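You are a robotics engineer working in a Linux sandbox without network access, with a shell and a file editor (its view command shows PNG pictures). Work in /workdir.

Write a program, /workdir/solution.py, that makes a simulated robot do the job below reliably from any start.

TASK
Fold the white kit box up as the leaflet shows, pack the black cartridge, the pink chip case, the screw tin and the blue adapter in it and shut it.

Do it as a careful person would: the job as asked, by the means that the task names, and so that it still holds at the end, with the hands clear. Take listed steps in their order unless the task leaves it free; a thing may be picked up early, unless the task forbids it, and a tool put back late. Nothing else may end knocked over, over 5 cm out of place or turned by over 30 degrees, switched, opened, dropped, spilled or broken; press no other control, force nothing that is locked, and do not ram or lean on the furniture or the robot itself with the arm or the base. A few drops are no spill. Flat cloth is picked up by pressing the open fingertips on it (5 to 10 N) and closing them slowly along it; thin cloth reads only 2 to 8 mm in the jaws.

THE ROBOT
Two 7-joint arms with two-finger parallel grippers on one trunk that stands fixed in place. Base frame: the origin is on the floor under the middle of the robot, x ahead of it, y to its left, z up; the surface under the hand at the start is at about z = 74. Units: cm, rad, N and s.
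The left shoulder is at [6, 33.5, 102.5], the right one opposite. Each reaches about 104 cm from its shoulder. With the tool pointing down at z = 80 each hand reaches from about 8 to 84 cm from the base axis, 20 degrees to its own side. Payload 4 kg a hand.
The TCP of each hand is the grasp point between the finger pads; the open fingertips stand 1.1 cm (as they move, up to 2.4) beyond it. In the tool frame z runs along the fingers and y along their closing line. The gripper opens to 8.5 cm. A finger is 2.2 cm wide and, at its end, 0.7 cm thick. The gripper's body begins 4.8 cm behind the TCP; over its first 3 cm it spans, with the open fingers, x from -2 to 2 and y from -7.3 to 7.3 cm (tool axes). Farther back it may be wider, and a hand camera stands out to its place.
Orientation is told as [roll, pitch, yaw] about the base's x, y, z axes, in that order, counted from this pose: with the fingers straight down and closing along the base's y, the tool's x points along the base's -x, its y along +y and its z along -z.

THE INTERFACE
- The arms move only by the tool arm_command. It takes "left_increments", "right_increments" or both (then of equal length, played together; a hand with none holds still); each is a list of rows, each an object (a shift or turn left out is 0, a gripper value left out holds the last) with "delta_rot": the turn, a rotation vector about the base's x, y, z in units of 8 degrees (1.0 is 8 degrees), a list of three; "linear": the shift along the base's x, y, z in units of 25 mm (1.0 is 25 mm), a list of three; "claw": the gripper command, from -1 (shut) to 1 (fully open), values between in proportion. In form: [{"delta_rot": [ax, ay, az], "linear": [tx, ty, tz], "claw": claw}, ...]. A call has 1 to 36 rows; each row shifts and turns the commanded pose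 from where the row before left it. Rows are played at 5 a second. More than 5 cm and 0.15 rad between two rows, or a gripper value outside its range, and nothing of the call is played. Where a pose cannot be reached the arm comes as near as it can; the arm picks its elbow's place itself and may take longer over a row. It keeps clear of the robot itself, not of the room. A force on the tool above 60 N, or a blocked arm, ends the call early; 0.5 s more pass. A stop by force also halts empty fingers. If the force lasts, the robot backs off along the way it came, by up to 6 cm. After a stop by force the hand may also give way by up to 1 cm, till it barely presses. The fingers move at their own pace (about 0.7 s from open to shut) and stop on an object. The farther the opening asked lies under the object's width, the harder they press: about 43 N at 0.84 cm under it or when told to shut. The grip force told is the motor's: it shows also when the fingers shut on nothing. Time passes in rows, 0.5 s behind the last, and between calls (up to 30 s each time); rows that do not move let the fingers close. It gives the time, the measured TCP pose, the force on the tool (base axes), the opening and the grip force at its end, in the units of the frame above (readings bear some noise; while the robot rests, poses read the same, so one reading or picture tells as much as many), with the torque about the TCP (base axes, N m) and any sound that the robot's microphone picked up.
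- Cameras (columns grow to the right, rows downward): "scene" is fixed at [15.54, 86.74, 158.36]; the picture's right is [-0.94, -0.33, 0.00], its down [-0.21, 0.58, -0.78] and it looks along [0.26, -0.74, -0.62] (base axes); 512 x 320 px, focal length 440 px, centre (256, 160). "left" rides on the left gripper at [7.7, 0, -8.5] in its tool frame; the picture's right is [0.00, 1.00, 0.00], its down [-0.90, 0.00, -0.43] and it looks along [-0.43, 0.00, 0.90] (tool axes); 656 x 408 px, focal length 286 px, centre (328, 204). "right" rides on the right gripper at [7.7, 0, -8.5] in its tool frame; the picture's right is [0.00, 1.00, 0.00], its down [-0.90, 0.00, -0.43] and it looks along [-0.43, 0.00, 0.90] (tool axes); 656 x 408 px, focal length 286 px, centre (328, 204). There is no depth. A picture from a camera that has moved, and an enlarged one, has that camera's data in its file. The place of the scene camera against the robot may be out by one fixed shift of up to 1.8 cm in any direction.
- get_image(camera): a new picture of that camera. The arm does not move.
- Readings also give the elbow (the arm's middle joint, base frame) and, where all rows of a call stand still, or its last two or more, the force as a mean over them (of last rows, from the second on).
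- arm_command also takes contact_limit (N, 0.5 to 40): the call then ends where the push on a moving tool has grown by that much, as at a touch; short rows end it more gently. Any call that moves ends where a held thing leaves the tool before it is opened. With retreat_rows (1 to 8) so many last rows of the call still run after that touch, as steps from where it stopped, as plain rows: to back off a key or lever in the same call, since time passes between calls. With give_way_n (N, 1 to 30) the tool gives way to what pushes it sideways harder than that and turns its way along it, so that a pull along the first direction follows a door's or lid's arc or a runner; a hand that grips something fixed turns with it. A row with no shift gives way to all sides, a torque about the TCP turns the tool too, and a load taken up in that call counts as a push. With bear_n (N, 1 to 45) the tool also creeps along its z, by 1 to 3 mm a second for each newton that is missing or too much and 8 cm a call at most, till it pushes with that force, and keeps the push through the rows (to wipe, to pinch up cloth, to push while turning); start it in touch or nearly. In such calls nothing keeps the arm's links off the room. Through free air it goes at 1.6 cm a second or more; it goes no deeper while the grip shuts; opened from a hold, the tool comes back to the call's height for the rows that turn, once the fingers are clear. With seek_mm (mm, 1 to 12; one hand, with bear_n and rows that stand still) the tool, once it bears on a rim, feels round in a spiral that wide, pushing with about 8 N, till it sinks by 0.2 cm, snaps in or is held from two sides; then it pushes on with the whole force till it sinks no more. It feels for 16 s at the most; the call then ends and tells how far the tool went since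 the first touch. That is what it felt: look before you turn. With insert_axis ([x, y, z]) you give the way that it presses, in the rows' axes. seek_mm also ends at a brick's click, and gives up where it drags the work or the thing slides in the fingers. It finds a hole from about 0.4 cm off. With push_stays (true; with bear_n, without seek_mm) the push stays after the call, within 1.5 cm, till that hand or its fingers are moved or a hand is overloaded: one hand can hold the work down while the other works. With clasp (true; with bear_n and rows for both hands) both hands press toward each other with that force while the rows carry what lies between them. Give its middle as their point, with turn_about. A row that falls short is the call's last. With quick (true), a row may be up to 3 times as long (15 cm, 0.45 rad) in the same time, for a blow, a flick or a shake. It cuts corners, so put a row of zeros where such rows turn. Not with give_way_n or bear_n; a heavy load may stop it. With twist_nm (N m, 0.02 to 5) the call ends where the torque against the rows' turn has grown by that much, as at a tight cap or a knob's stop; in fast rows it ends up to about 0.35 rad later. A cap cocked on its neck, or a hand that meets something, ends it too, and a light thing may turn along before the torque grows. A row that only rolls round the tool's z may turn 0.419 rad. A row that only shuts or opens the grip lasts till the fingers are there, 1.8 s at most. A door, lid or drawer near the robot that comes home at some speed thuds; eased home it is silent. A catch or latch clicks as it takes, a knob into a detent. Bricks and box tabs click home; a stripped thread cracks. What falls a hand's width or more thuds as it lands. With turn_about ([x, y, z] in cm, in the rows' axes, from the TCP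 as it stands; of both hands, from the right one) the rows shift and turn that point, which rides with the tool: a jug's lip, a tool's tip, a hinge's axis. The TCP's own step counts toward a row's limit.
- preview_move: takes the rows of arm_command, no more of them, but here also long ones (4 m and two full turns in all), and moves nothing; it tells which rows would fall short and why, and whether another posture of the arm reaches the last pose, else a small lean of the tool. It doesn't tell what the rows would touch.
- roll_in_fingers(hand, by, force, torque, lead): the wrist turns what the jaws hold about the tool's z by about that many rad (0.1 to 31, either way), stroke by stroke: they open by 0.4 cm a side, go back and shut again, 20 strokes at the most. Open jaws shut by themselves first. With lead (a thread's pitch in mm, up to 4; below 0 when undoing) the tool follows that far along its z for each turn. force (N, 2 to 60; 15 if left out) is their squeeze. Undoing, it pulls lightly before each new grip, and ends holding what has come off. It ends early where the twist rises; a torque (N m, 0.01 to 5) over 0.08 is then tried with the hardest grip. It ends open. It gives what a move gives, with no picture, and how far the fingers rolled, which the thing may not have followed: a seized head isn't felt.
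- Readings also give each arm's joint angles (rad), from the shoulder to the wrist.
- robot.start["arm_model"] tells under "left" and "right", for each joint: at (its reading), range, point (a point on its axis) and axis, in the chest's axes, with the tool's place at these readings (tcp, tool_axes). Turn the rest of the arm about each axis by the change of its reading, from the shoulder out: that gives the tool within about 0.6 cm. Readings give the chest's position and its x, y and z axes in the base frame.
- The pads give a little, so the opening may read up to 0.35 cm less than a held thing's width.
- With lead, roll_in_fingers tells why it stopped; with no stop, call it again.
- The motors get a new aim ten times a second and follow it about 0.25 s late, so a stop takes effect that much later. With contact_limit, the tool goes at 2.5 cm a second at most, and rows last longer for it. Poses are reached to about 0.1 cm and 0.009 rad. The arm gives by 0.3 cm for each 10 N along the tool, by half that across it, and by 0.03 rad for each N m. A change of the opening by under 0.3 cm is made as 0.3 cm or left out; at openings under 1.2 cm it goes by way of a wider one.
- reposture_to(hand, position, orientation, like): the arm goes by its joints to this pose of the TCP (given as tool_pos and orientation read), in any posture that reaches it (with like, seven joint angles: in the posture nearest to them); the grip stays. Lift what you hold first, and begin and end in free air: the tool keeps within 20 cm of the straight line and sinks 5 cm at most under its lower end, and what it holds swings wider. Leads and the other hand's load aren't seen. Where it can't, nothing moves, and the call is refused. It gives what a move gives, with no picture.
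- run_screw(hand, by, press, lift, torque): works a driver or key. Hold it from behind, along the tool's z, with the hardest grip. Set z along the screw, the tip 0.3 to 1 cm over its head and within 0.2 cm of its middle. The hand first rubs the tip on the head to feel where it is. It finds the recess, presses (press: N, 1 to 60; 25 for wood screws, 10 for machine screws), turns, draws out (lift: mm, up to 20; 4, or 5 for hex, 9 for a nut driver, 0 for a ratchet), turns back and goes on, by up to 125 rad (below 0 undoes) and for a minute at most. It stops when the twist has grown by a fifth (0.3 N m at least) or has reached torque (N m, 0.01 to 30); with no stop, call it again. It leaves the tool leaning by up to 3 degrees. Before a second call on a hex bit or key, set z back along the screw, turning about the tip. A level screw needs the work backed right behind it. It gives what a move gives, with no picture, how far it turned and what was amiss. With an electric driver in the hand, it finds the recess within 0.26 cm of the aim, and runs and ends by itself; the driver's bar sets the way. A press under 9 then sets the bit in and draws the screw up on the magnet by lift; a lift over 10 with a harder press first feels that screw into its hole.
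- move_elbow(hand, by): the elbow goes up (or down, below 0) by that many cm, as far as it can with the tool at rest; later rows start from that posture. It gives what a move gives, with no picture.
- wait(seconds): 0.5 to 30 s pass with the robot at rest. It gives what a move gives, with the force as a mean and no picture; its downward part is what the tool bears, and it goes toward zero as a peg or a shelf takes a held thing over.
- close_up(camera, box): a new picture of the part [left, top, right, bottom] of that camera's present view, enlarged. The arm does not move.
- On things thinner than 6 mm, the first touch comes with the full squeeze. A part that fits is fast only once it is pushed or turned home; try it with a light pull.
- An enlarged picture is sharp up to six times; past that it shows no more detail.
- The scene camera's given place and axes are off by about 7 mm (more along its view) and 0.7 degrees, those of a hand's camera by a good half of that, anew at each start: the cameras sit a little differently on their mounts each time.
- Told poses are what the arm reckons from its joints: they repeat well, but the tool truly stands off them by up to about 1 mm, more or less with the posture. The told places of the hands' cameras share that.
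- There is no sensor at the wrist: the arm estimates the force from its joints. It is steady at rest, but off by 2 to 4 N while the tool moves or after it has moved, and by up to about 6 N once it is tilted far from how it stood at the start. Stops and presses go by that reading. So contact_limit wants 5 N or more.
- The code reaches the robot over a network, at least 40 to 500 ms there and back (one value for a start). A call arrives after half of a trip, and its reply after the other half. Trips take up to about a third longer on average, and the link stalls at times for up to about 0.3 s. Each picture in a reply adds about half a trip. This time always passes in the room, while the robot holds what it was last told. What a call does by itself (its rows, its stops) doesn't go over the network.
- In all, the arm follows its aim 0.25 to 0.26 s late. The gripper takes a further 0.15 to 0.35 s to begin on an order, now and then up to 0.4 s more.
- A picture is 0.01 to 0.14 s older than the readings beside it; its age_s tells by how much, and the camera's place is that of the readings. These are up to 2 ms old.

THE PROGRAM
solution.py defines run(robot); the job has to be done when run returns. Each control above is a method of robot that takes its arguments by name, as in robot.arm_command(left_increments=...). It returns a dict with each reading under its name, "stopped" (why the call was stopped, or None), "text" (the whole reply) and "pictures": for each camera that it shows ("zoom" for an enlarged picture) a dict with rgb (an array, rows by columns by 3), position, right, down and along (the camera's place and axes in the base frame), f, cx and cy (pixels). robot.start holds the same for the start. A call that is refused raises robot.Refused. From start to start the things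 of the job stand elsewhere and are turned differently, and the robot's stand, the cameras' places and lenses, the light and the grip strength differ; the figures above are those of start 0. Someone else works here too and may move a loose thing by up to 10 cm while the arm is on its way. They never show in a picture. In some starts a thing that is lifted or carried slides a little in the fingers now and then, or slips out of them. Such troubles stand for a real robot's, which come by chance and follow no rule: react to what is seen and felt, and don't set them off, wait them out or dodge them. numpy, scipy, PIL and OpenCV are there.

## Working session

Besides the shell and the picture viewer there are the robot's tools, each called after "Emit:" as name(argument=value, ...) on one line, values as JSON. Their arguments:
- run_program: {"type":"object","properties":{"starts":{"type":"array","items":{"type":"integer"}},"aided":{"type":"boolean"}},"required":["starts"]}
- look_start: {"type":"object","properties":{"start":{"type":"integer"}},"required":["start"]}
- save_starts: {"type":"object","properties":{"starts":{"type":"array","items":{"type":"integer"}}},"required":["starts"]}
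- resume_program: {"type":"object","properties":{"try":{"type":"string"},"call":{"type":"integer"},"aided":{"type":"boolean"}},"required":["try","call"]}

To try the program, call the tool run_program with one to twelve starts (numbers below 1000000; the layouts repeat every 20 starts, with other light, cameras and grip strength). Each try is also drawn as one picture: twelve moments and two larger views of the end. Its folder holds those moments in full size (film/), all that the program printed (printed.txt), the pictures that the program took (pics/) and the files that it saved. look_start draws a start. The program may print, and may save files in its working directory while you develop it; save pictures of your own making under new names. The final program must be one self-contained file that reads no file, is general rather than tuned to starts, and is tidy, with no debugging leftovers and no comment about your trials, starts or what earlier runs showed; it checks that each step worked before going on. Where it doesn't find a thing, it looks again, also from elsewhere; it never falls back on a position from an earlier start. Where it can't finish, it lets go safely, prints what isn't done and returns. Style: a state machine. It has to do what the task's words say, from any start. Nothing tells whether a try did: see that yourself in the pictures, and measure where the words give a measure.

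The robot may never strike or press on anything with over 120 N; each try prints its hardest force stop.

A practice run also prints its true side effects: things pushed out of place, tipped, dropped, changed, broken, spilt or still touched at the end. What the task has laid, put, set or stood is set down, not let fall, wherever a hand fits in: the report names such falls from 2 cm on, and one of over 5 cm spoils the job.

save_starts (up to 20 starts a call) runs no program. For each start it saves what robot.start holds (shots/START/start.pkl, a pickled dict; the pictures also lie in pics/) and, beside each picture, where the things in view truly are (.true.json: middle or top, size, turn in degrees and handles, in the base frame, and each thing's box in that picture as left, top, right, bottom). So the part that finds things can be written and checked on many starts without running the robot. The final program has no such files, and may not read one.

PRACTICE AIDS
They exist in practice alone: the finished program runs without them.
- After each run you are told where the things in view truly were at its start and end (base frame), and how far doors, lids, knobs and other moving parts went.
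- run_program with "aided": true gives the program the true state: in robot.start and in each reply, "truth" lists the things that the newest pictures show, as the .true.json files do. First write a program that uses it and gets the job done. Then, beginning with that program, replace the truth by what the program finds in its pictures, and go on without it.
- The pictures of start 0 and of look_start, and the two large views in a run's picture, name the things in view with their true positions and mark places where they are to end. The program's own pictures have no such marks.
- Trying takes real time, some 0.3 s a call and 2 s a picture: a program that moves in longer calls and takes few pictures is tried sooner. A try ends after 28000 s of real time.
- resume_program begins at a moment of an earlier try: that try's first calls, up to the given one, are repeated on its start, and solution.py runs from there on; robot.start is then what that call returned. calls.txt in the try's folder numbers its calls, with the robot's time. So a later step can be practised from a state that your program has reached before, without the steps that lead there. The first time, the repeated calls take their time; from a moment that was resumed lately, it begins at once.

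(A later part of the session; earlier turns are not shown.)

View /workdir/runs/071_start64/film.png

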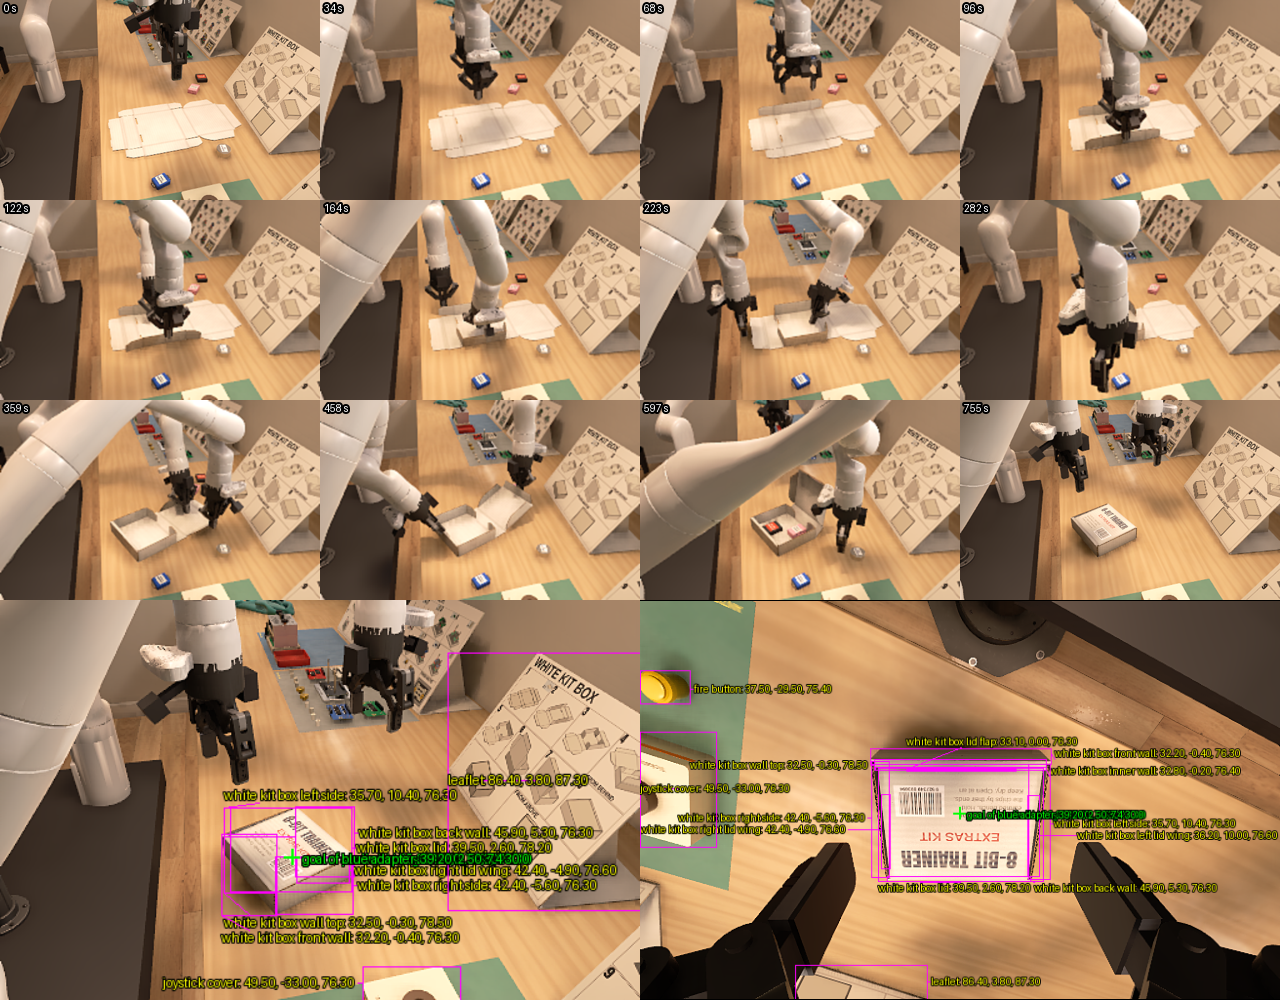

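```bash
cd /workdir; ls; wc -l src/*.py; cat build; cat src/1_base.py src/2_arms.py
```

```text
__pycache__
build
e.py
e_tuck.py
lsim.py
maps.py
mk
mont.py
pics
prim.py
rect.py
runs
shots
solution.py
src
start0
v
xlib.py
    66 src/1_base.py
   258 src/2_arms.py
   136 src/3_box.py
   624 src/4_eyes.py
   248 src/5_plan.py
   266 src/6_stance.py
   321 src/7_job.py
   101 src/dev.py
    32 src/stub.py
  2052 total
#!/bin/bash
# ./build final | stub | dev  [extra file]
cd /workdir
case $1 in
 final) cat src/[1-7]_*.py > solution.py;;
 stub) (cat src/[1-35-7]_*.py; echo "VERBOSE=${V:-0}; STOP=None"; cat src/stub.py src/dev.py $2) > solution.py;;
 dev) (cat src/[1-7]_*.py; echo "VERBOSE=${V:-0}; STOP=None"; cat src/dev.py $2) > solution.py;;
esac
python3 -m py_compile solution.py && python3 -c "import solution"
"""Fold the flat kit box, pack its four parts and shut it.

Lengths are in cm, angles in degrees, heights above the table. The box frame has its origin
in the middle of the box's floor, u toward the lid and v to the left of that.

A hand's pose is (x, y, z, azimuth, lean, gap): where its fingertips are, the direction in which
its camera stands out, how far its body leans that way, and how far the fingers are open.
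"""
from contextlib import suppress
from itertools import product

import cv2
import numpy as np
from scipy.spatial.transform import Rotation

TABLE = 74.0
HANDS = ('left', 'right')
SIDE = {'left': 1, 'right': -1}
OTHER = {'left': 'right', 'right': 'left'}


class Trouble(Exception):
    """A step did not go as it should."""


def sin(degrees):
    return np.sin(np.radians(degrees))


def cos(degrees):
    return np.cos(np.radians(degrees))


def heading(degrees):
    return np.stack([cos(degrees), sin(degrees)], -1)


def bearing(vector):
    return np.degrees(np.arctan2(vector[..., 1], vector[..., 0]))


def wrap(degrees, period=360):
    return (degrees + period / 2) % period - period / 2


def length(vector):
    return np.linalg.norm(vector, axis=-1)


def placed(pose, points):
    """Points of the frame (x, y, turn) in the base frame; any further coordinate stays."""
    pose, points = np.asarray(pose, float), np.asarray(points, float)
    c, s = cos(pose[..., 2]), sin(pose[..., 2])
    u, v = points[..., 0], points[..., 1]
    x, y = pose[..., 0] + c * u - s * v, pose[..., 1] + s * u + c * v
    rest = [np.broadcast_to(points[..., k], x.shape) for k in range(2, points.shape[-1])]
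    return np.stack([x, y] + rest, -1)


def local(pose, points):
    """Base-frame points (x, y) in the frame (x, y, turn)."""
    pose = np.asarray(pose, float)
    offset = np.asarray(points, float)[..., :2] - pose[..., :2]
    return placed(pose * [0, 0, -1], offset)


# ------------------------------------------------------------------------------------ the arms

FINGER = 1.1            # half the width of a finger
FULL_GAP = 8.5
TIP_TO_WRIST = 33.35
UPPER_ARM, FOREARM = 42.1, 31.4
SHOULDER = {hand: np.array([6.0, 33.5 * SIDE[hand], 102.5 - TABLE]) for hand in HANDS}
TOOL_DOWN = np.diag([-1.0, 1.0, -1.0])
ELBOW_SWING = np.array([-0.55, 0, -1, 0, 0.75, 0, -0.6])    # how the joints turn as an elbow swings outward


def tool_axes(azimuth, lean):
    c, s, cl, sl = cos(azimuth), sin(azimuth), cos(lean), sin(lean)
    return np.array([[cl * c, s, -sl * c], [cl * s, -c, -sl * s], [-sl, 0.0, -cl]])


def tip_beyond_tcp(gap):
    return np.sqrt(5.75 ** 2 - (gap / 2 - 0.56) ** 2) - 3.32


def tool_up(pose):
    azimuth, lean = pose[..., 3], pose[..., 4]
    return np.stack([sin(lean) * cos(azimuth), sin(lean) * sin(azimuth), cos(lean)], -1)


def wrist_of(pose):
    return pose[..., :3] + TIP_TO_WRIST * tool_up(pose)


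def elbow_of(hand, pose):
    """Where the elbow settles for a pose: above the line to the wrist and a little outward."""
    span = wrist_of(pose) - SHOULDER[hand]
    distance = length(span)[..., None]
    along = span / distance
    foot = np.minimum((distance ** 2 + UPPER_ARM ** 2 - FOREARM ** 2) / (2 * distance), UPPER_ARM)
    out = np.array([0.0, 0.3 * SIDE[hand], 1.0])
    out = out - (along @ out)[..., None] * along
    return SHOULDER[hand] + foot * along + np.sqrt(UPPER_ARM ** 2 - foot ** 2) * out / length(out)[..., None]


def strain(hand, pose):
    """0 for a pose that the arm takes with ease; it grows as the arm nears its limits."""
    wrist = wrist_of(pose)
    distance = length(wrist - SHOULDER[hand])
    forearm = elbow_of(hand, pose) - wrist
    bend = np.degrees(np.arccos(np.clip(np.sum(forearm * tool_up(pose), -1) / length(forearm), -1, 1)))
    excess = [distance - 69.5, 27.5 - distance, (bend - 106) / 3, 15 - length(wrist[..., :2])]
    return np.maximum(excess, 0).sum(0)


def room_between(poses):
    """How near the middle lines of the two arms come to each other, with the hands in these poses."""
    joints = {hand: (SHOULDER[hand], elbow_of(hand, pose), wrist_of(pose), pose[..., :3]) for hand, pose in poses.items()}
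    rooms = []
    for hand, (_, elbow, wrist, _) in joints.items():
        other = joints[OTHER[hand]]
        for point, (start, end) in product((wrist, (wrist + elbow) / 2), zip(other, other[1:])):
            share = np.sum((point - start) * (end - start), -1) / length(end - start) ** 2
            rooms.append(length(point - start - np.clip(share, 0, 1)[..., None] * (end - start)))
    return np.min(rooms, 0)


def roll_room(hand, pose):
    """How far the hand is from the end of its roll, where its camera points at the elbow."""
    return np.abs(wrap(pose[..., 3] - bearing(elbow_of(hand, pose) - wrist_of(pose))))


def within_reach(hand, pose):
    """The pose, drawn toward the shoulder at the same height if it lies too far out."""
    span = wrist_of(pose) - SHOULDER[hand]
    share = min(np.sqrt(72 ** 2 - span[2] ** 2) / length(span[:2]), 1)
    return pose + np.r_[(share - 1) * span[:2], 0, 0, 0, 0]


def altered(pose, **values):
    pose = np.array(pose, float)
    for key, value in values.items():
        pose[('x', 'y', 'z', 'azimuth', 'lean', 'gap').index(key)] = value
    return pose


class Arms:
    """Moves the fingertips along straight lines and keeps track of what has been commanded."""

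    def __init__(self, robot):
        self.robot = robot
        self.reading = robot.start
        self.pose, self.sent = {}, {}
        self.missed = {hand: [] for hand in HANDS}      # poses at which a hand fell short
        self.clicks = 0
        for hand in HANDS:
            self.adopt_reading(hand, min(self.gap(hand), FULL_GAP))

    def gap(self, hand):
        return float(self.reading[hand + '_grip_width'])

    def force(self, hand):
        return np.array(self.reading[hand + '_force'], float)

    def tcp(self, hand):
        axes = Rotation.from_euler('xyz', self.reading[hand + '_orientation']).as_matrix() @ TOOL_DOWN
        return np.array(self.reading[hand + '_tool_pos']) - [0, 0, TABLE], axes

    def tip(self, hand):
        point, axes = self.tcp(hand)
        return point + axes[:, 2] * tip_beyond_tcp(self.gap(hand))

    def strain(self, hand, pose):
        """A pose's strain, and more of it near where this hand has fallen short before."""
        offsets = [length(wrist_of(pose) - wrist_of(missed)) + 0.05 * np.abs(wrap(pose[..., 3] - missed[3]))
                   for missed in self.missed[hand]]
        return strain(hand, pose) + sum(5 * np.maximum(1 - offset / 14, 0) for offset in offsets)

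    def adopt_reading(self, hand, gap):
        point, axes = self.sent[hand] = self.tcp(hand)
        azimuth = np.degrees(np.arctan2(axes[0, 1], -axes[1, 1]))
        lean = np.degrees(np.arcsin(-axes[2, 0]))
        self.pose[hand] = np.r_[point + axes[:, 2] * tip_beyond_tcp(gap), azimuth, lean, gap]

    def row_to(self, hand, pose):
        axes = tool_axes(pose[3], pose[4])
        point = pose[:3] - axes[:, 2] * tip_beyond_tcp(pose[5])
        last_point, last_axes = self.sent[hand]
        self.pose[hand], self.sent[hand] = pose, (point, axes)
        turn = np.degrees(Rotation.from_matrix(axes @ last_axes.T).as_rotvec())
        return {'linear': ((point - last_point) / 2.5).tolist(), 'delta_rot': (turn / 8).tolist(),
                'claw': float(np.clip(2 * pose[5] / FULL_GAP - 1, -1, 1))}

    def move(self, paths, step=3.0, dwell=0.0, touch=None, turn=8.0, exact=True):
        """Lead each hand through its list of poses, by `step` cm and `turn` degrees a row.

        The lists are played together. With `touch` (N) the move ends at a contact and returns True.
        Unless it has to be `exact`, it may also end where a hand falls short of a pose.
        """
        last = {hand: self.pose[hand] for hand in paths}
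        track = []
        for index in range(max(len(path) for path in paths.values())):
            change = {}
            for hand, path in paths.items():
                change[hand] = np.array(path[min(index, len(path) - 1)], float) - last[hand]
                change[hand][3] = wrap(change[hand][3])
            count = max(max(length(c[:3]) / step, length(c[3:5]) / turn, 1) for c in change.values())
            count = int(np.ceil(count - 1e-6))
            track += [{hand: last[hand] + change[hand] * k / count for hand in paths} for k in range(1, count + 1)]
            last = track[-1]
        track += [last] * int(round(5 * dwell))
        options = {'contact_limit': touch} if touch else {}
        for first in range(0, len(track), 36):
            rows = {hand + '_increments': [self.row_to(hand, poses[hand]) for poses in track[first:first + 36]]
                    for hand in paths}
            if self.play(rows, options, exact):
                return True
        return False

    def play(self, rows, options, exact):
        hands = [hand for hand in HANDS if hand + '_increments' in rows]
        try:
            self.reading = self.robot.arm_command(**rows, **options)
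        except self.robot.Refused as refusal:
            for hand in hands:
                self.adopt_reading(hand, self.pose[hand][5])
            raise Trouble(f'a move was refused ({refusal})')
        text, stopped = self.reading['text'], self.reading['stopped']
        self.clicks += sum(line.count('click') for line in text.splitlines() if line.startswith('heard'))
        short = [hand for hand in hands if f'{hand} hand out of reach' in text]
        for hand in hands if stopped or short else ():
            self.adopt_reading(hand, self.pose[hand][5])
        if short and exact:
            self.missed[short[0]].append(self.pose[short[0]])
            raise Trouble(f'the {short[0]} hand could not reach its pose')
        if stopped and not options:
            raise Trouble(f'a move was stopped ({stopped})')
        return bool(stopped or short)

    def lower(self, goals, touch=10):
        """Go down slowly to these poses, at which nothing should touch the hands."""
        if self.move({hand: [goal] for hand, goal in goals.items()}, step=0.5, dwell=0.2, touch=touch):
            raise Trouble('a hand met something on its way down')

    def set_gap(self, hand, gap):
        self.move({hand: [altered(self.pose[hand], gap=gap)]}, dwell=0.8)

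    def lift(self, height, hands=HANDS):
        """Draw the hands straight up; one after the other where the arms are in each other's way."""
        for group in [hands] + 2 * [[hand] for hand in hands]:
            low = [hand for hand in group if self.pose[hand][2] < height - 0.3]
            if low:
                self.move({hand: [altered(self.pose[hand], z=height)] for hand in low}, step=3.0, exact=False)
                self.catch_up(low)
        if min(self.pose[hand][2] for hand in hands) < 7:
            raise Trouble('a hand cannot be lifted clear')

    def catch_up(self, hands):
        """Go on from where these free hands are, if that is not where they were sent."""
        for hand in hands:
            if length(self.tcp(hand)[0] - self.sent[hand][0]) > 0.3:
                self.adopt_reading(hand, self.pose[hand][5])

    def swing_elbow_out(self, hand):
        """Take an elbow that points inward out of the other arm's way, with the hand staying where it is."""
        joints = np.array(self.reading[hand + '_joint angles'])
        if joints[2] > -0.25:
            like = joints + (joints[2] + 0.6) * ELBOW_SWING
            with suppress(self.robot.Refused):
                self.reading = self.robot.reposture_to(hand=hand, position=self.reading[hand + '_tool_pos'],
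                                                       orientation=self.reading[hand + '_orientation'], like=like.tolist())
                self.adopt_reading(hand, self.pose[hand][5])

    def last_joint(self, hand, goal, turn):
        """The angle that the hand's last joint will have when it has gone to a pose with this turn."""
        elbow = np.array(self.reading[hand + '_elbow']) - [0, 0, TABLE]
        swing = wrap(bearing(elbow_of(hand, goal) - wrist_of(goal)) - bearing(elbow - wrist_of(self.pose[hand])))
        return np.degrees(self.reading[hand + '_joint angles'][6]) - SIDE[hand] * (turn - swing)

    def roll_to(self, hand, goal):
        """The turn that brings the hand to a pose without passing the end of its last joint."""
        turn = wrap(goal[3] - self.pose[hand][3])
        joint = self.last_joint(hand, goal, turn)
        return turn - SIDE[hand] * (wrap(joint - 12) + 12 - joint)

    def waiting_pose(self, hand, poses, height):
        """An easy pose for this hand that leaves the other one room to go through these poses."""
        now, side = self.pose[hand], SIDE[hand]
        aside = max(np.max(side * np.array(poses)[:, 1]) + 32, side * now[1], 10)
        pose = altered(now, x=np.clip(now[0], 36, 52), y=side * aside, z=max(now[2], height), lean=0)
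        joint = self.last_joint(hand, pose, 0)
        return altered(pose, azimuth=now[3] + side * (joint - np.clip(joint, -120, 120)))

    def make_way(self, hand, poses):
        """Take the other hand out of the way if this one would come near it in these poses."""
        other = OTHER[hand]
        goal = self.waiting_pose(other, poses, self.pose[other][2])
        if abs(goal[1] - self.pose[other][1]) > 3:
            self.move({other: [goal]}, step=4.4)

    def travel(self, goals, height, middle):
        """Bring the hands over to new poses at a safe height, turning them on their own sides.

        `middle` is the y that divides these sides. A hand without a goal waits on its side.
        """
        self.lift(height)
        goals = {hand: within_reach(hand, np.array(goal, float)) for hand, goal in goals.items()}
        paths = {}
        for hand in HANDS:
            now, side = self.pose[hand], SIDE[hand]
            goal = goals[hand] if hand in goals else self.waiting_pose(hand, [(0, middle), goals[OTHER[hand]][:2]], height)
            turn = self.roll_to(hand, goal)
            start, end = (np.array([np.clip(pose[0], 36, 56), side * max(side * middle + 22, side * pose[1]),
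                                    max(pose[2], height), now[3] + turned, 0, goal[5]])
                          for pose, turned in ((now, np.clip(turn, -15, 15)), (goal, turn)))
            near = abs(turn) < 20 and length(goal[:2] - now[:2]) < 8
            paths[hand] = [] if near else list(np.linspace(start, end, 4)) if hand in goals else [goal]
            paths[hand] += [goal]
        self.move(paths, step=4.4, dwell=0.2, exact=False)
        self.catch_up(HANDS)
        if any(length(self.pose[hand][:3] - goal[:3]) > 1 or abs(wrap(self.pose[hand][3] - goal[3])) > 10
               for hand, goal in goals.items()):
            self.move({hand: [path[-1]] for hand, path in paths.items()}, dwell=0.2)
```

```bash
cd /workdir; cat src/6_stance.py
```

```text
# ------------------------------------------------------------------------------------- folding

def rim(size, angle):
    """(along, z) of a panel's outer face, `size` from its crease, at this angle."""
    return size * heading(angle) + CARD / 2 * heading(angle - 90) + [0, CARD / 2]


class Stance:
    """Both hands, shut, on a line across a crease: one pushes from outside, one holds the box.

    A hand is led by the lower edge of the face that it turns to the other hand, through points
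    (distance along the line, height, lean, distance to the left of the line).
    """

    def __init__(self, arms, box, name, pusher):
        self.arms, self.box, self.line = arms, box, LINES[name][0]
        self.pusher, self.holder = pusher, OTHER[pusher]
        self.frame = box.pose.copy()
        self.shift = self.table = 0.0       # what the pusher has felt of the true edge and table
        self.ground = 0.0                   # the height to which it has to be sent to touch the table
        self.above = self.hold = self.idle = None

    @property
    def outward(self):
        return np.r_[heading(self.frame[2] + self.line[2]), 0]

    def pose(self, hand, along, z, lean=0.0, across=0.0):
        sign = 1 if hand == self.pusher else -1
        z = max(z - FINGER * sin(lean), FINGER * abs(sin(lean)) + min(z, -0.03)) + self.ground * (sign > 0)
        return line_pose(self.frame, self.line, along + self.shift + sign * FINGER * cos(lean), z, lean, across,
                         90 - 90 * sign)

    def lead(self, hand, points, step=0.6, dwell=0.0):
        self.arms.move({hand: [self.pose(hand, *point) for point in points]}, step, dwell)

    def push(self, points, counter=0.0, step=0.6, dwell=0.0):
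        """Lead the pusher, while the holder bears `counter` cm against it to keep the box in place."""
        holds = [self.hold + np.r_[amount * self.outward, 0, 0, 0] for amount in np.broadcast_to(counter, len(points))]
        self.arms.move({self.pusher: [self.pose(self.pusher, *point) for point in points], self.holder: holds}, step, dwell)

    def lag(self):
        """How far the pusher is kept outside the place that it was sent to."""
        return (self.arms.tip(self.pusher) - self.arms.pose[self.pusher][:3]) @ self.outward

    def rise(self):
        return self.arms.tip(self.pusher)[2] - self.table

    def span(self):
        return (self.arms.tip(self.pusher) - self.arms.tip(self.holder)) @ self.outward

    def load(self, hand):
        return self.arms.force(hand) - self.idle[hand]

    def approach(self, pusher_at, holder_at, height=HOVER):
        self.above = {hand: self.pose(hand, along, height) for hand, along in ((self.pusher, pusher_at), (self.holder, holder_at))}
        self.arms.travel(self.above, height, np.mean([pose[1] for pose in self.above.values()]))

    def withdraw(self, height):
        """Go back up to where the hands came from, and open the fingers so that the cameras see between them."""
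        self.arms.lift(HOVER)
        self.arms.move({hand: [within_reach(hand, altered(pose, z=height, gap=FULL_GAP))] for hand, pose in self.above.items()},
                       dwell=0.8, exact=False)

    def descend(self, pusher_point, holder_point):
        """Come down to these points, in the box's frame as it has last been seen."""
        self.frame = self.box.pose.copy()
        goals = {self.pusher: self.pose(self.pusher, *pusher_point), self.holder: self.pose(self.holder, *holder_point)}
        self.arms.move({hand: [altered(goal, z=goal[2] + 4)] for hand, goal in goals.items()})
        self.arms.lower(goals, touch=14)
        self.idle = {hand: self.arms.force(hand) for hand in HANDS}

    def bear_down(self, force, pusher_at=None):
        """Press the box onto the table with the holder; the pusher feels for the table meanwhile."""
        now = self.arms.pose[self.holder]
        touching = CARD + FINGER * sin(now[4])
        self.hold = altered(now, z=touching - force / 19)
        paths = {self.holder: [self.hold]}
        if pusher_at is not None:
            paths[self.pusher] = [self.pose(self.pusher, pusher_at, -0.4)]
        self.arms.move(paths, step=0.5, dwell=0.4)
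        felt = self.load(self.holder)[2]
        if felt < 0.4 * force:
            raise Trouble('the holding hand does not bear on the box')
        self.hold[2] = touching - force / 19 * np.clip(force / felt, 0.75, 1.5)
        if pusher_at is not None:
            self.table = self.ground = min(self.arms.tip(self.pusher)[2], 0.05)
            if self.arms.tip(self.pusher)[2] > 0.3:
                raise Trouble('the pushing hand stands on something')

    def skim(self, along):
        """Slide the pusher to this place, and send it lower until it does touch the table there."""
        for _ in range(4):
            self.push([(along, 0)], step=0.4, dwell=0.2)
            if self.rise() < 0.05 or self.ground < -0.5:
                return
            self.ground -= min(self.rise(), 0.25)

    def feel_edge(self, edge):
        """Slide the pusher against the blank's edge and take over where it really is."""
        for depth in (0.7, 1.3):
            self.skim(edge + 0.6)
            self.push([(edge - depth, 0)], 0.4, step=0.4, dwell=0.2)
            if self.lag() > 0.35:
                self.shift += self.lag() - depth
                return
        raise Trouble('the edge of the blank is not where it was seen')

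    def lift_edge(self, crease, size, angle, dwell, eased=1.5):
        """Press against the edge of a flat panel and take it up by friction, pressing harder each time that it slips.

        `eased` is how far the pusher is sent past the edge once that is off the table. Returns the
        span of the hands while the panel lay flat.
        """
        self.feel_edge(crease + size)
        angles = np.linspace(0, angle, 9)[1:]
        sink = 0.2 + 2 * np.clip(self.rise(), 0, 0.25)      # in some postures the tip rides up under load
        for more in (0.0, 0.25, 0.5):
            if sink + more > 0.35:
                self.push([(crease + size + 0.5, 0), (crease + size + 0.4, -0.2)], step=0.4, dwell=0.2)
            self.push([(crease + size - 1.5 - more, -sink - more)], 0.55 * (1.5 + more), step=0.4, dwell=0.2)
            flat = self.span()
            depths = np.interp(angles, [3, 10], [1.5 + more, eased + more])
            self.push([rim(size, a) + [crease - depth, -0.05] for a, depth in zip(angles, depths)], 0.5 * depths,
                      step=0.5, dwell=dwell)
            if self.lag() > 0.2:
                return flat
            self.let_down(crease, size, angle)
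        raise Trouble('the edge of the blank slips off the finger')

    def let_down(self, crease, size, angle):
        """Let a lifted edge spring back, and wait outside it."""
        self.push([rim(size, 0.8 * angle) + [crease + 0.2, 0], rim(size, 0.4 * angle) + [crease + 1.1, 0],
                   (crease + size + 1.1, 0)], step=0.9)

    def fold(self, size, angle, over, dwell):
        """Fold a panel up from its present angle, and so far over that it springs back to its place."""
        if angle < 12:
            self.lift_edge(0, size, 40, 0.8)
            self.let_down(0, size, 40)
            angle = 16
        low = size * sin(16)
        angles = np.linspace(min(angle, 85), 90, 8)
        firm = np.interp(angles, [30, 70], [1.0, 0.4])
        start = rim(size, angles[0]) - [0, low]
        self.push([start + [0.6, 0]] + [rim(size, a) - [f, low] for a, f in zip(angles, firm)], np.r_[0, firm / 2])
        self.push([rim(size - low, a) for a in np.linspace(100, over, 6)], dwell=dwell)
        self.push([rim(size - low, a) for a in np.linspace(over, 100, 4)] + [(2.8, size - 0.7), (2.8, 8)], step=1.2)

    def fold_ear(self, end, side_angle):
        """Swing in the ear at one end (1 or -1) of a standing side."""
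        def behind(angle, height=1.45):
            reach, normal = np.interp(angle, [60, 130], [4.3, 3.7]), np.abs(heading(angle))
            clear = CARD / 2 + max(normal @ [FINGER, 0.65], normal @ [0.72, 1.25])
            along = 1.3 * cos(side_angle) - reach * sin(angle) + clear * cos(angle)
            return along - FINGER, height, 8, end * (EAR_U + reach * cos(angle) + clear * sin(angle))
        self.push([behind(-25, 8), behind(-25, 8), behind(-25, 2)], step=3.5)
        self.push([behind(a) for a in np.linspace(0, 147, 11)], step=1.3, dwell=2.4)
        self.push([behind(a) for a in np.linspace(125, 50, 4)] + [behind(50, 8)], step=2.2)

    def crease_wall_top(self):
        """Lift the front edge, then push it in by a measured way: any less breaks no crease, any more the wrong one."""
        size = WALL + WALL_TOP + INNER_WALL
        flat = self.lift_edge(FLOOR_U, size, 24, 0.2, eased=1.0)
        for _ in range(9):
            if flat - self.span() > 1.28:
                break
            self.arms.move({self.pusher: [self.arms.pose[self.pusher] - np.r_[0.15 * self.outward, 0, 0, 0]]}, dwell=0.4)
        self.let_down(FLOOR_U, size, 24)

    def curl_front_wall(self):
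        """Raise the front wall, with its inner half curled over ahead of it."""
        edge = FLOOR_U + WALL + WALL_TOP + INNER_WALL
        self.push([(edge, 0), (edge - 0.8, 0)], [0, 0.4], step=0.4, dwell=0.2)
        # For each leg: the depth of the push, and keys of front wall's angle, curl and reach on the inner wall.
        legs = [(0.85, [(0, 20, 2.0), (0, 30, 2.4), (0, 40, 2.6), (0, 50, 2.7)]),
                (0.7, [(2, 60, 2.6), (4, 70, 2.6), (8, 78, 2.6)]),
                (0.5, [(15, 80, 2.5), (25, 82, 2.5), (35, 84, 2.5)]),
                (0.2, [(45, 85, 2.6), (55, 87, 2.6), (65, 89, 2.6), (74, 92, 2.6)])]
        for depth, keys in legs:
            self.push([np.array(curl_point(*key)) - [depth, 0] for key in keys], 0.7 * (depth - 0.2), dwell=0.2)

    def right_front_wall(self):
        """Stand up a curled front wall that has sprung back, and slide over its top."""
        self.push([(12, 2.6), (9, 3.4), (7.4, 3.9)], 0.2, dwell=0.2)
        self.push([(7.3, 4.5), (6.9, 4.85), (5.9, 4.9)], 0.2, step=0.3, dwell=0.2)

    def lock_front_wall(self):
        """Turn the inner wall down over the ears and draw it forward until its tabs snap in."""
        def draw(points, counter, step, dwell):
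            self.push([(along - 2 * FINGER, z, -lean) for along, z, lean in points], -counter, step, dwell)
        self.push([(5.0, 5.2)], step=0.5)
        draw([(7.2, 4.3, 0)], 0, 0.5, 0.4)
        draw([(7.2, 4.45, 0), (4.7, 4.4, 0), (4.3, 3.2, 0), (4.4, 2.0, 0)], 0.1, 0.6, 0.2)
        self.hold[2] -= 0.45
        draw([(4.9, 1.1, 0), (5.4, 0.7, 0)], 0.6, 0.5, 0.8)
        draw([(6.2, 0.65, 4)], 0.9, 0.3, 0.6)
        clicks, ground = self.arms.clicks, self.ground
        for more in (0.0, 0.4, 0.8):
            for along, counter in ((7.0, 1.2), (7.8, 1.5), (8.4, 1.7), (9.0, 1.85)):
                draw([(along + more, 0.65, 8)], counter + more / 3, 0.3, 0.6)
                self.ground = ground - 0.6 * max(self.arms.tip(self.pusher)[2] - self.arms.pose[self.pusher][2], 0)
            self.ground = ground
            draw([(5.5, 0.7, 8)], 0.3, 0.5, 0.2)
            if self.arms.clicks >= clicks + 2:
                break
        self.hold[2] += 0.45
        draw([(5.0, 7.0, 0), (8.1, 5.5, 0)], 0.3, 1.0, 0.2)
        draw([(8.1, 3.8, 0)], 0.3, 0.3, 0.6)
        draw([(8.1, 8.0, 0)], 0.0, 1.0, 0.0)

    def brace(self):
        """Set the holder on the front wall's rim, so that the tray neither slides nor tips."""
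        self.lead(self.holder, [(-6.85, 4.95, 30), (-6.35, 3.95, 30)], step=0.5, dwell=0.4)
        if self.load(self.holder)[2] < 8:
            raise Trouble('the bracing hand has missed the front wall')

    def release_brace(self):
        self.lead(self.holder, [(-7.25, 5.15, 30), (-8.5, 7.0, 25), (-11.5, 8.0, 5)], step=1.0)

    def raise_lid(self):
        """Lift the lid by its edge, then crease its own fold and the back wall's from behind."""
        def go(points, step=0.6, dwell=0.0):
            self.lead(self.pusher, [(*point, lean) for point, lean in points], step, dwell)

        def edge(angle, lean, drop, depth=0.0):
            return lid_point(0.15 * angle, 0.85 * angle, LID + 0.15) - drop * heading(90 - lean) - [depth, 0], lean
        go([((FLAP_U + 3, 0), 0), ((FLAP_U - 0.3, 0), 0)], dwell=0.2)
        go([edge(angle, 0, 0.3, 0.5) for angle in (5, 10, 15, 20, 25)], 0.7)
        go([edge(35, 0, 0.4, 0.4), edge(45, 5, 0.6, 0.3)], 0.7)
        go([edge(52, 15, 1.5), edge(60, 28, 1.8)] + [(lid_point(8, lid, 12), 35) for lid in (62, 69)], 1.0, 0.2)
        go([(lid_point(back, 76 - back, reach), 35) for back, reach in ((6, 9), (4, 6), (2, 3), (1, 1.3))], 1.0, 0.2)
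        go([(lid_point(back, lid, 1.3) - [0.3, 0], 35) for back, lid in ((10, 68), (20, 62), (30, 58), (42, 55), (55, 52))],
           dwell=1.6)
        go([(lid_point(35, 45, 1.3), 35), ((12.6, 3), 35), ((12.6, 1.3), 35)], 0.8)
        go([(lid_point(back, 0, -0.8) - [0.5, 0], lean) for back, lean in ((30, 35), (45, 35), (60, 30), (75, 20), (90, 10))],
           dwell=3.0)
        go([(lid_point(70, 0, -0.8), 20), (lid_point(50, 0, -0.8), 35), ((16, 4), 35), ((17, 12), 20)], 1.0)

    def bring_lid_over(self, back, lid):
        """Push the lid over next to its crease until the back wall stands, and bear on that corner."""
        def go(points, step=0.6, dwell=0.0):
            self.lead(self.pusher, [(*point, lean) for point, lean in points], step, dwell)
        go([(lid_point(back, lid, 1) + [2, 0.3], 35), (lid_point(back, lid + 6, 1), 35)], 0.8)
        keys = ((55, 48, 0.3, 35), (62, 48, 0.3, 32), (70, 48, 0.3, 30), (80, 52, 0.4, 30), (90, 52, 0.4, 30))
        go([(lid_point(b, max(l, lid), 1) - [depth, 0], lean) for b, l, depth, lean in keys if b > back], dwell=0.4)
        go([(lid_point(90, 60, 1.6) - [0.3, 0], 30)], 0.3, 0.4)
        self.roll_lid(60)

    def roll_lid(self, lid):
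        """Tilt the pusher, whose end lies flat across the lid's crease, and with it the lid."""
        self.lead(self.pusher, [(*(lid_point(90, lid, 1.6) - [0.5, 1.25]), 90 - lid)], 0.4, 0.4)

    def tuck_flap(self, rest):
        """With the holder, bend the flap in by its edge; rubbing along that edge lets the lid slide down."""
        tips = [flap_point(72, flap, FLAP) for flap in np.linspace(rest, 106, 5)]
        points = [(u + CARD / 2, max(z - 0.8, FRONT_RIM[1] + 0.35)) for u, z in tips]
        self.lead(self.holder, [np.add(points[0], [-1.5, 0])] + points, 0.5, 0.2)
        self.roll_lid(83)
        u, z = points[-1]
        self.lead(self.holder, [(u, z, 0, 2.0), (u - 0.3, z, 0, -1.0), (-7.5, 5.4, 0, -1.0), (-8, 9)], 0.5)

    def press_lid(self):
        self.lead(self.holder, [(-3.5, 9), (-3.5, 6), (-3.5, 4.2)], dwell=2.0)
        self.lead(self.pusher, [(7, 6.5, 30), (8, HOVER, 15)], 0.8, 0.4)
        self.lead(self.holder, [(-3.5, 7), (-6, HOVER)], dwell=2.0)
```

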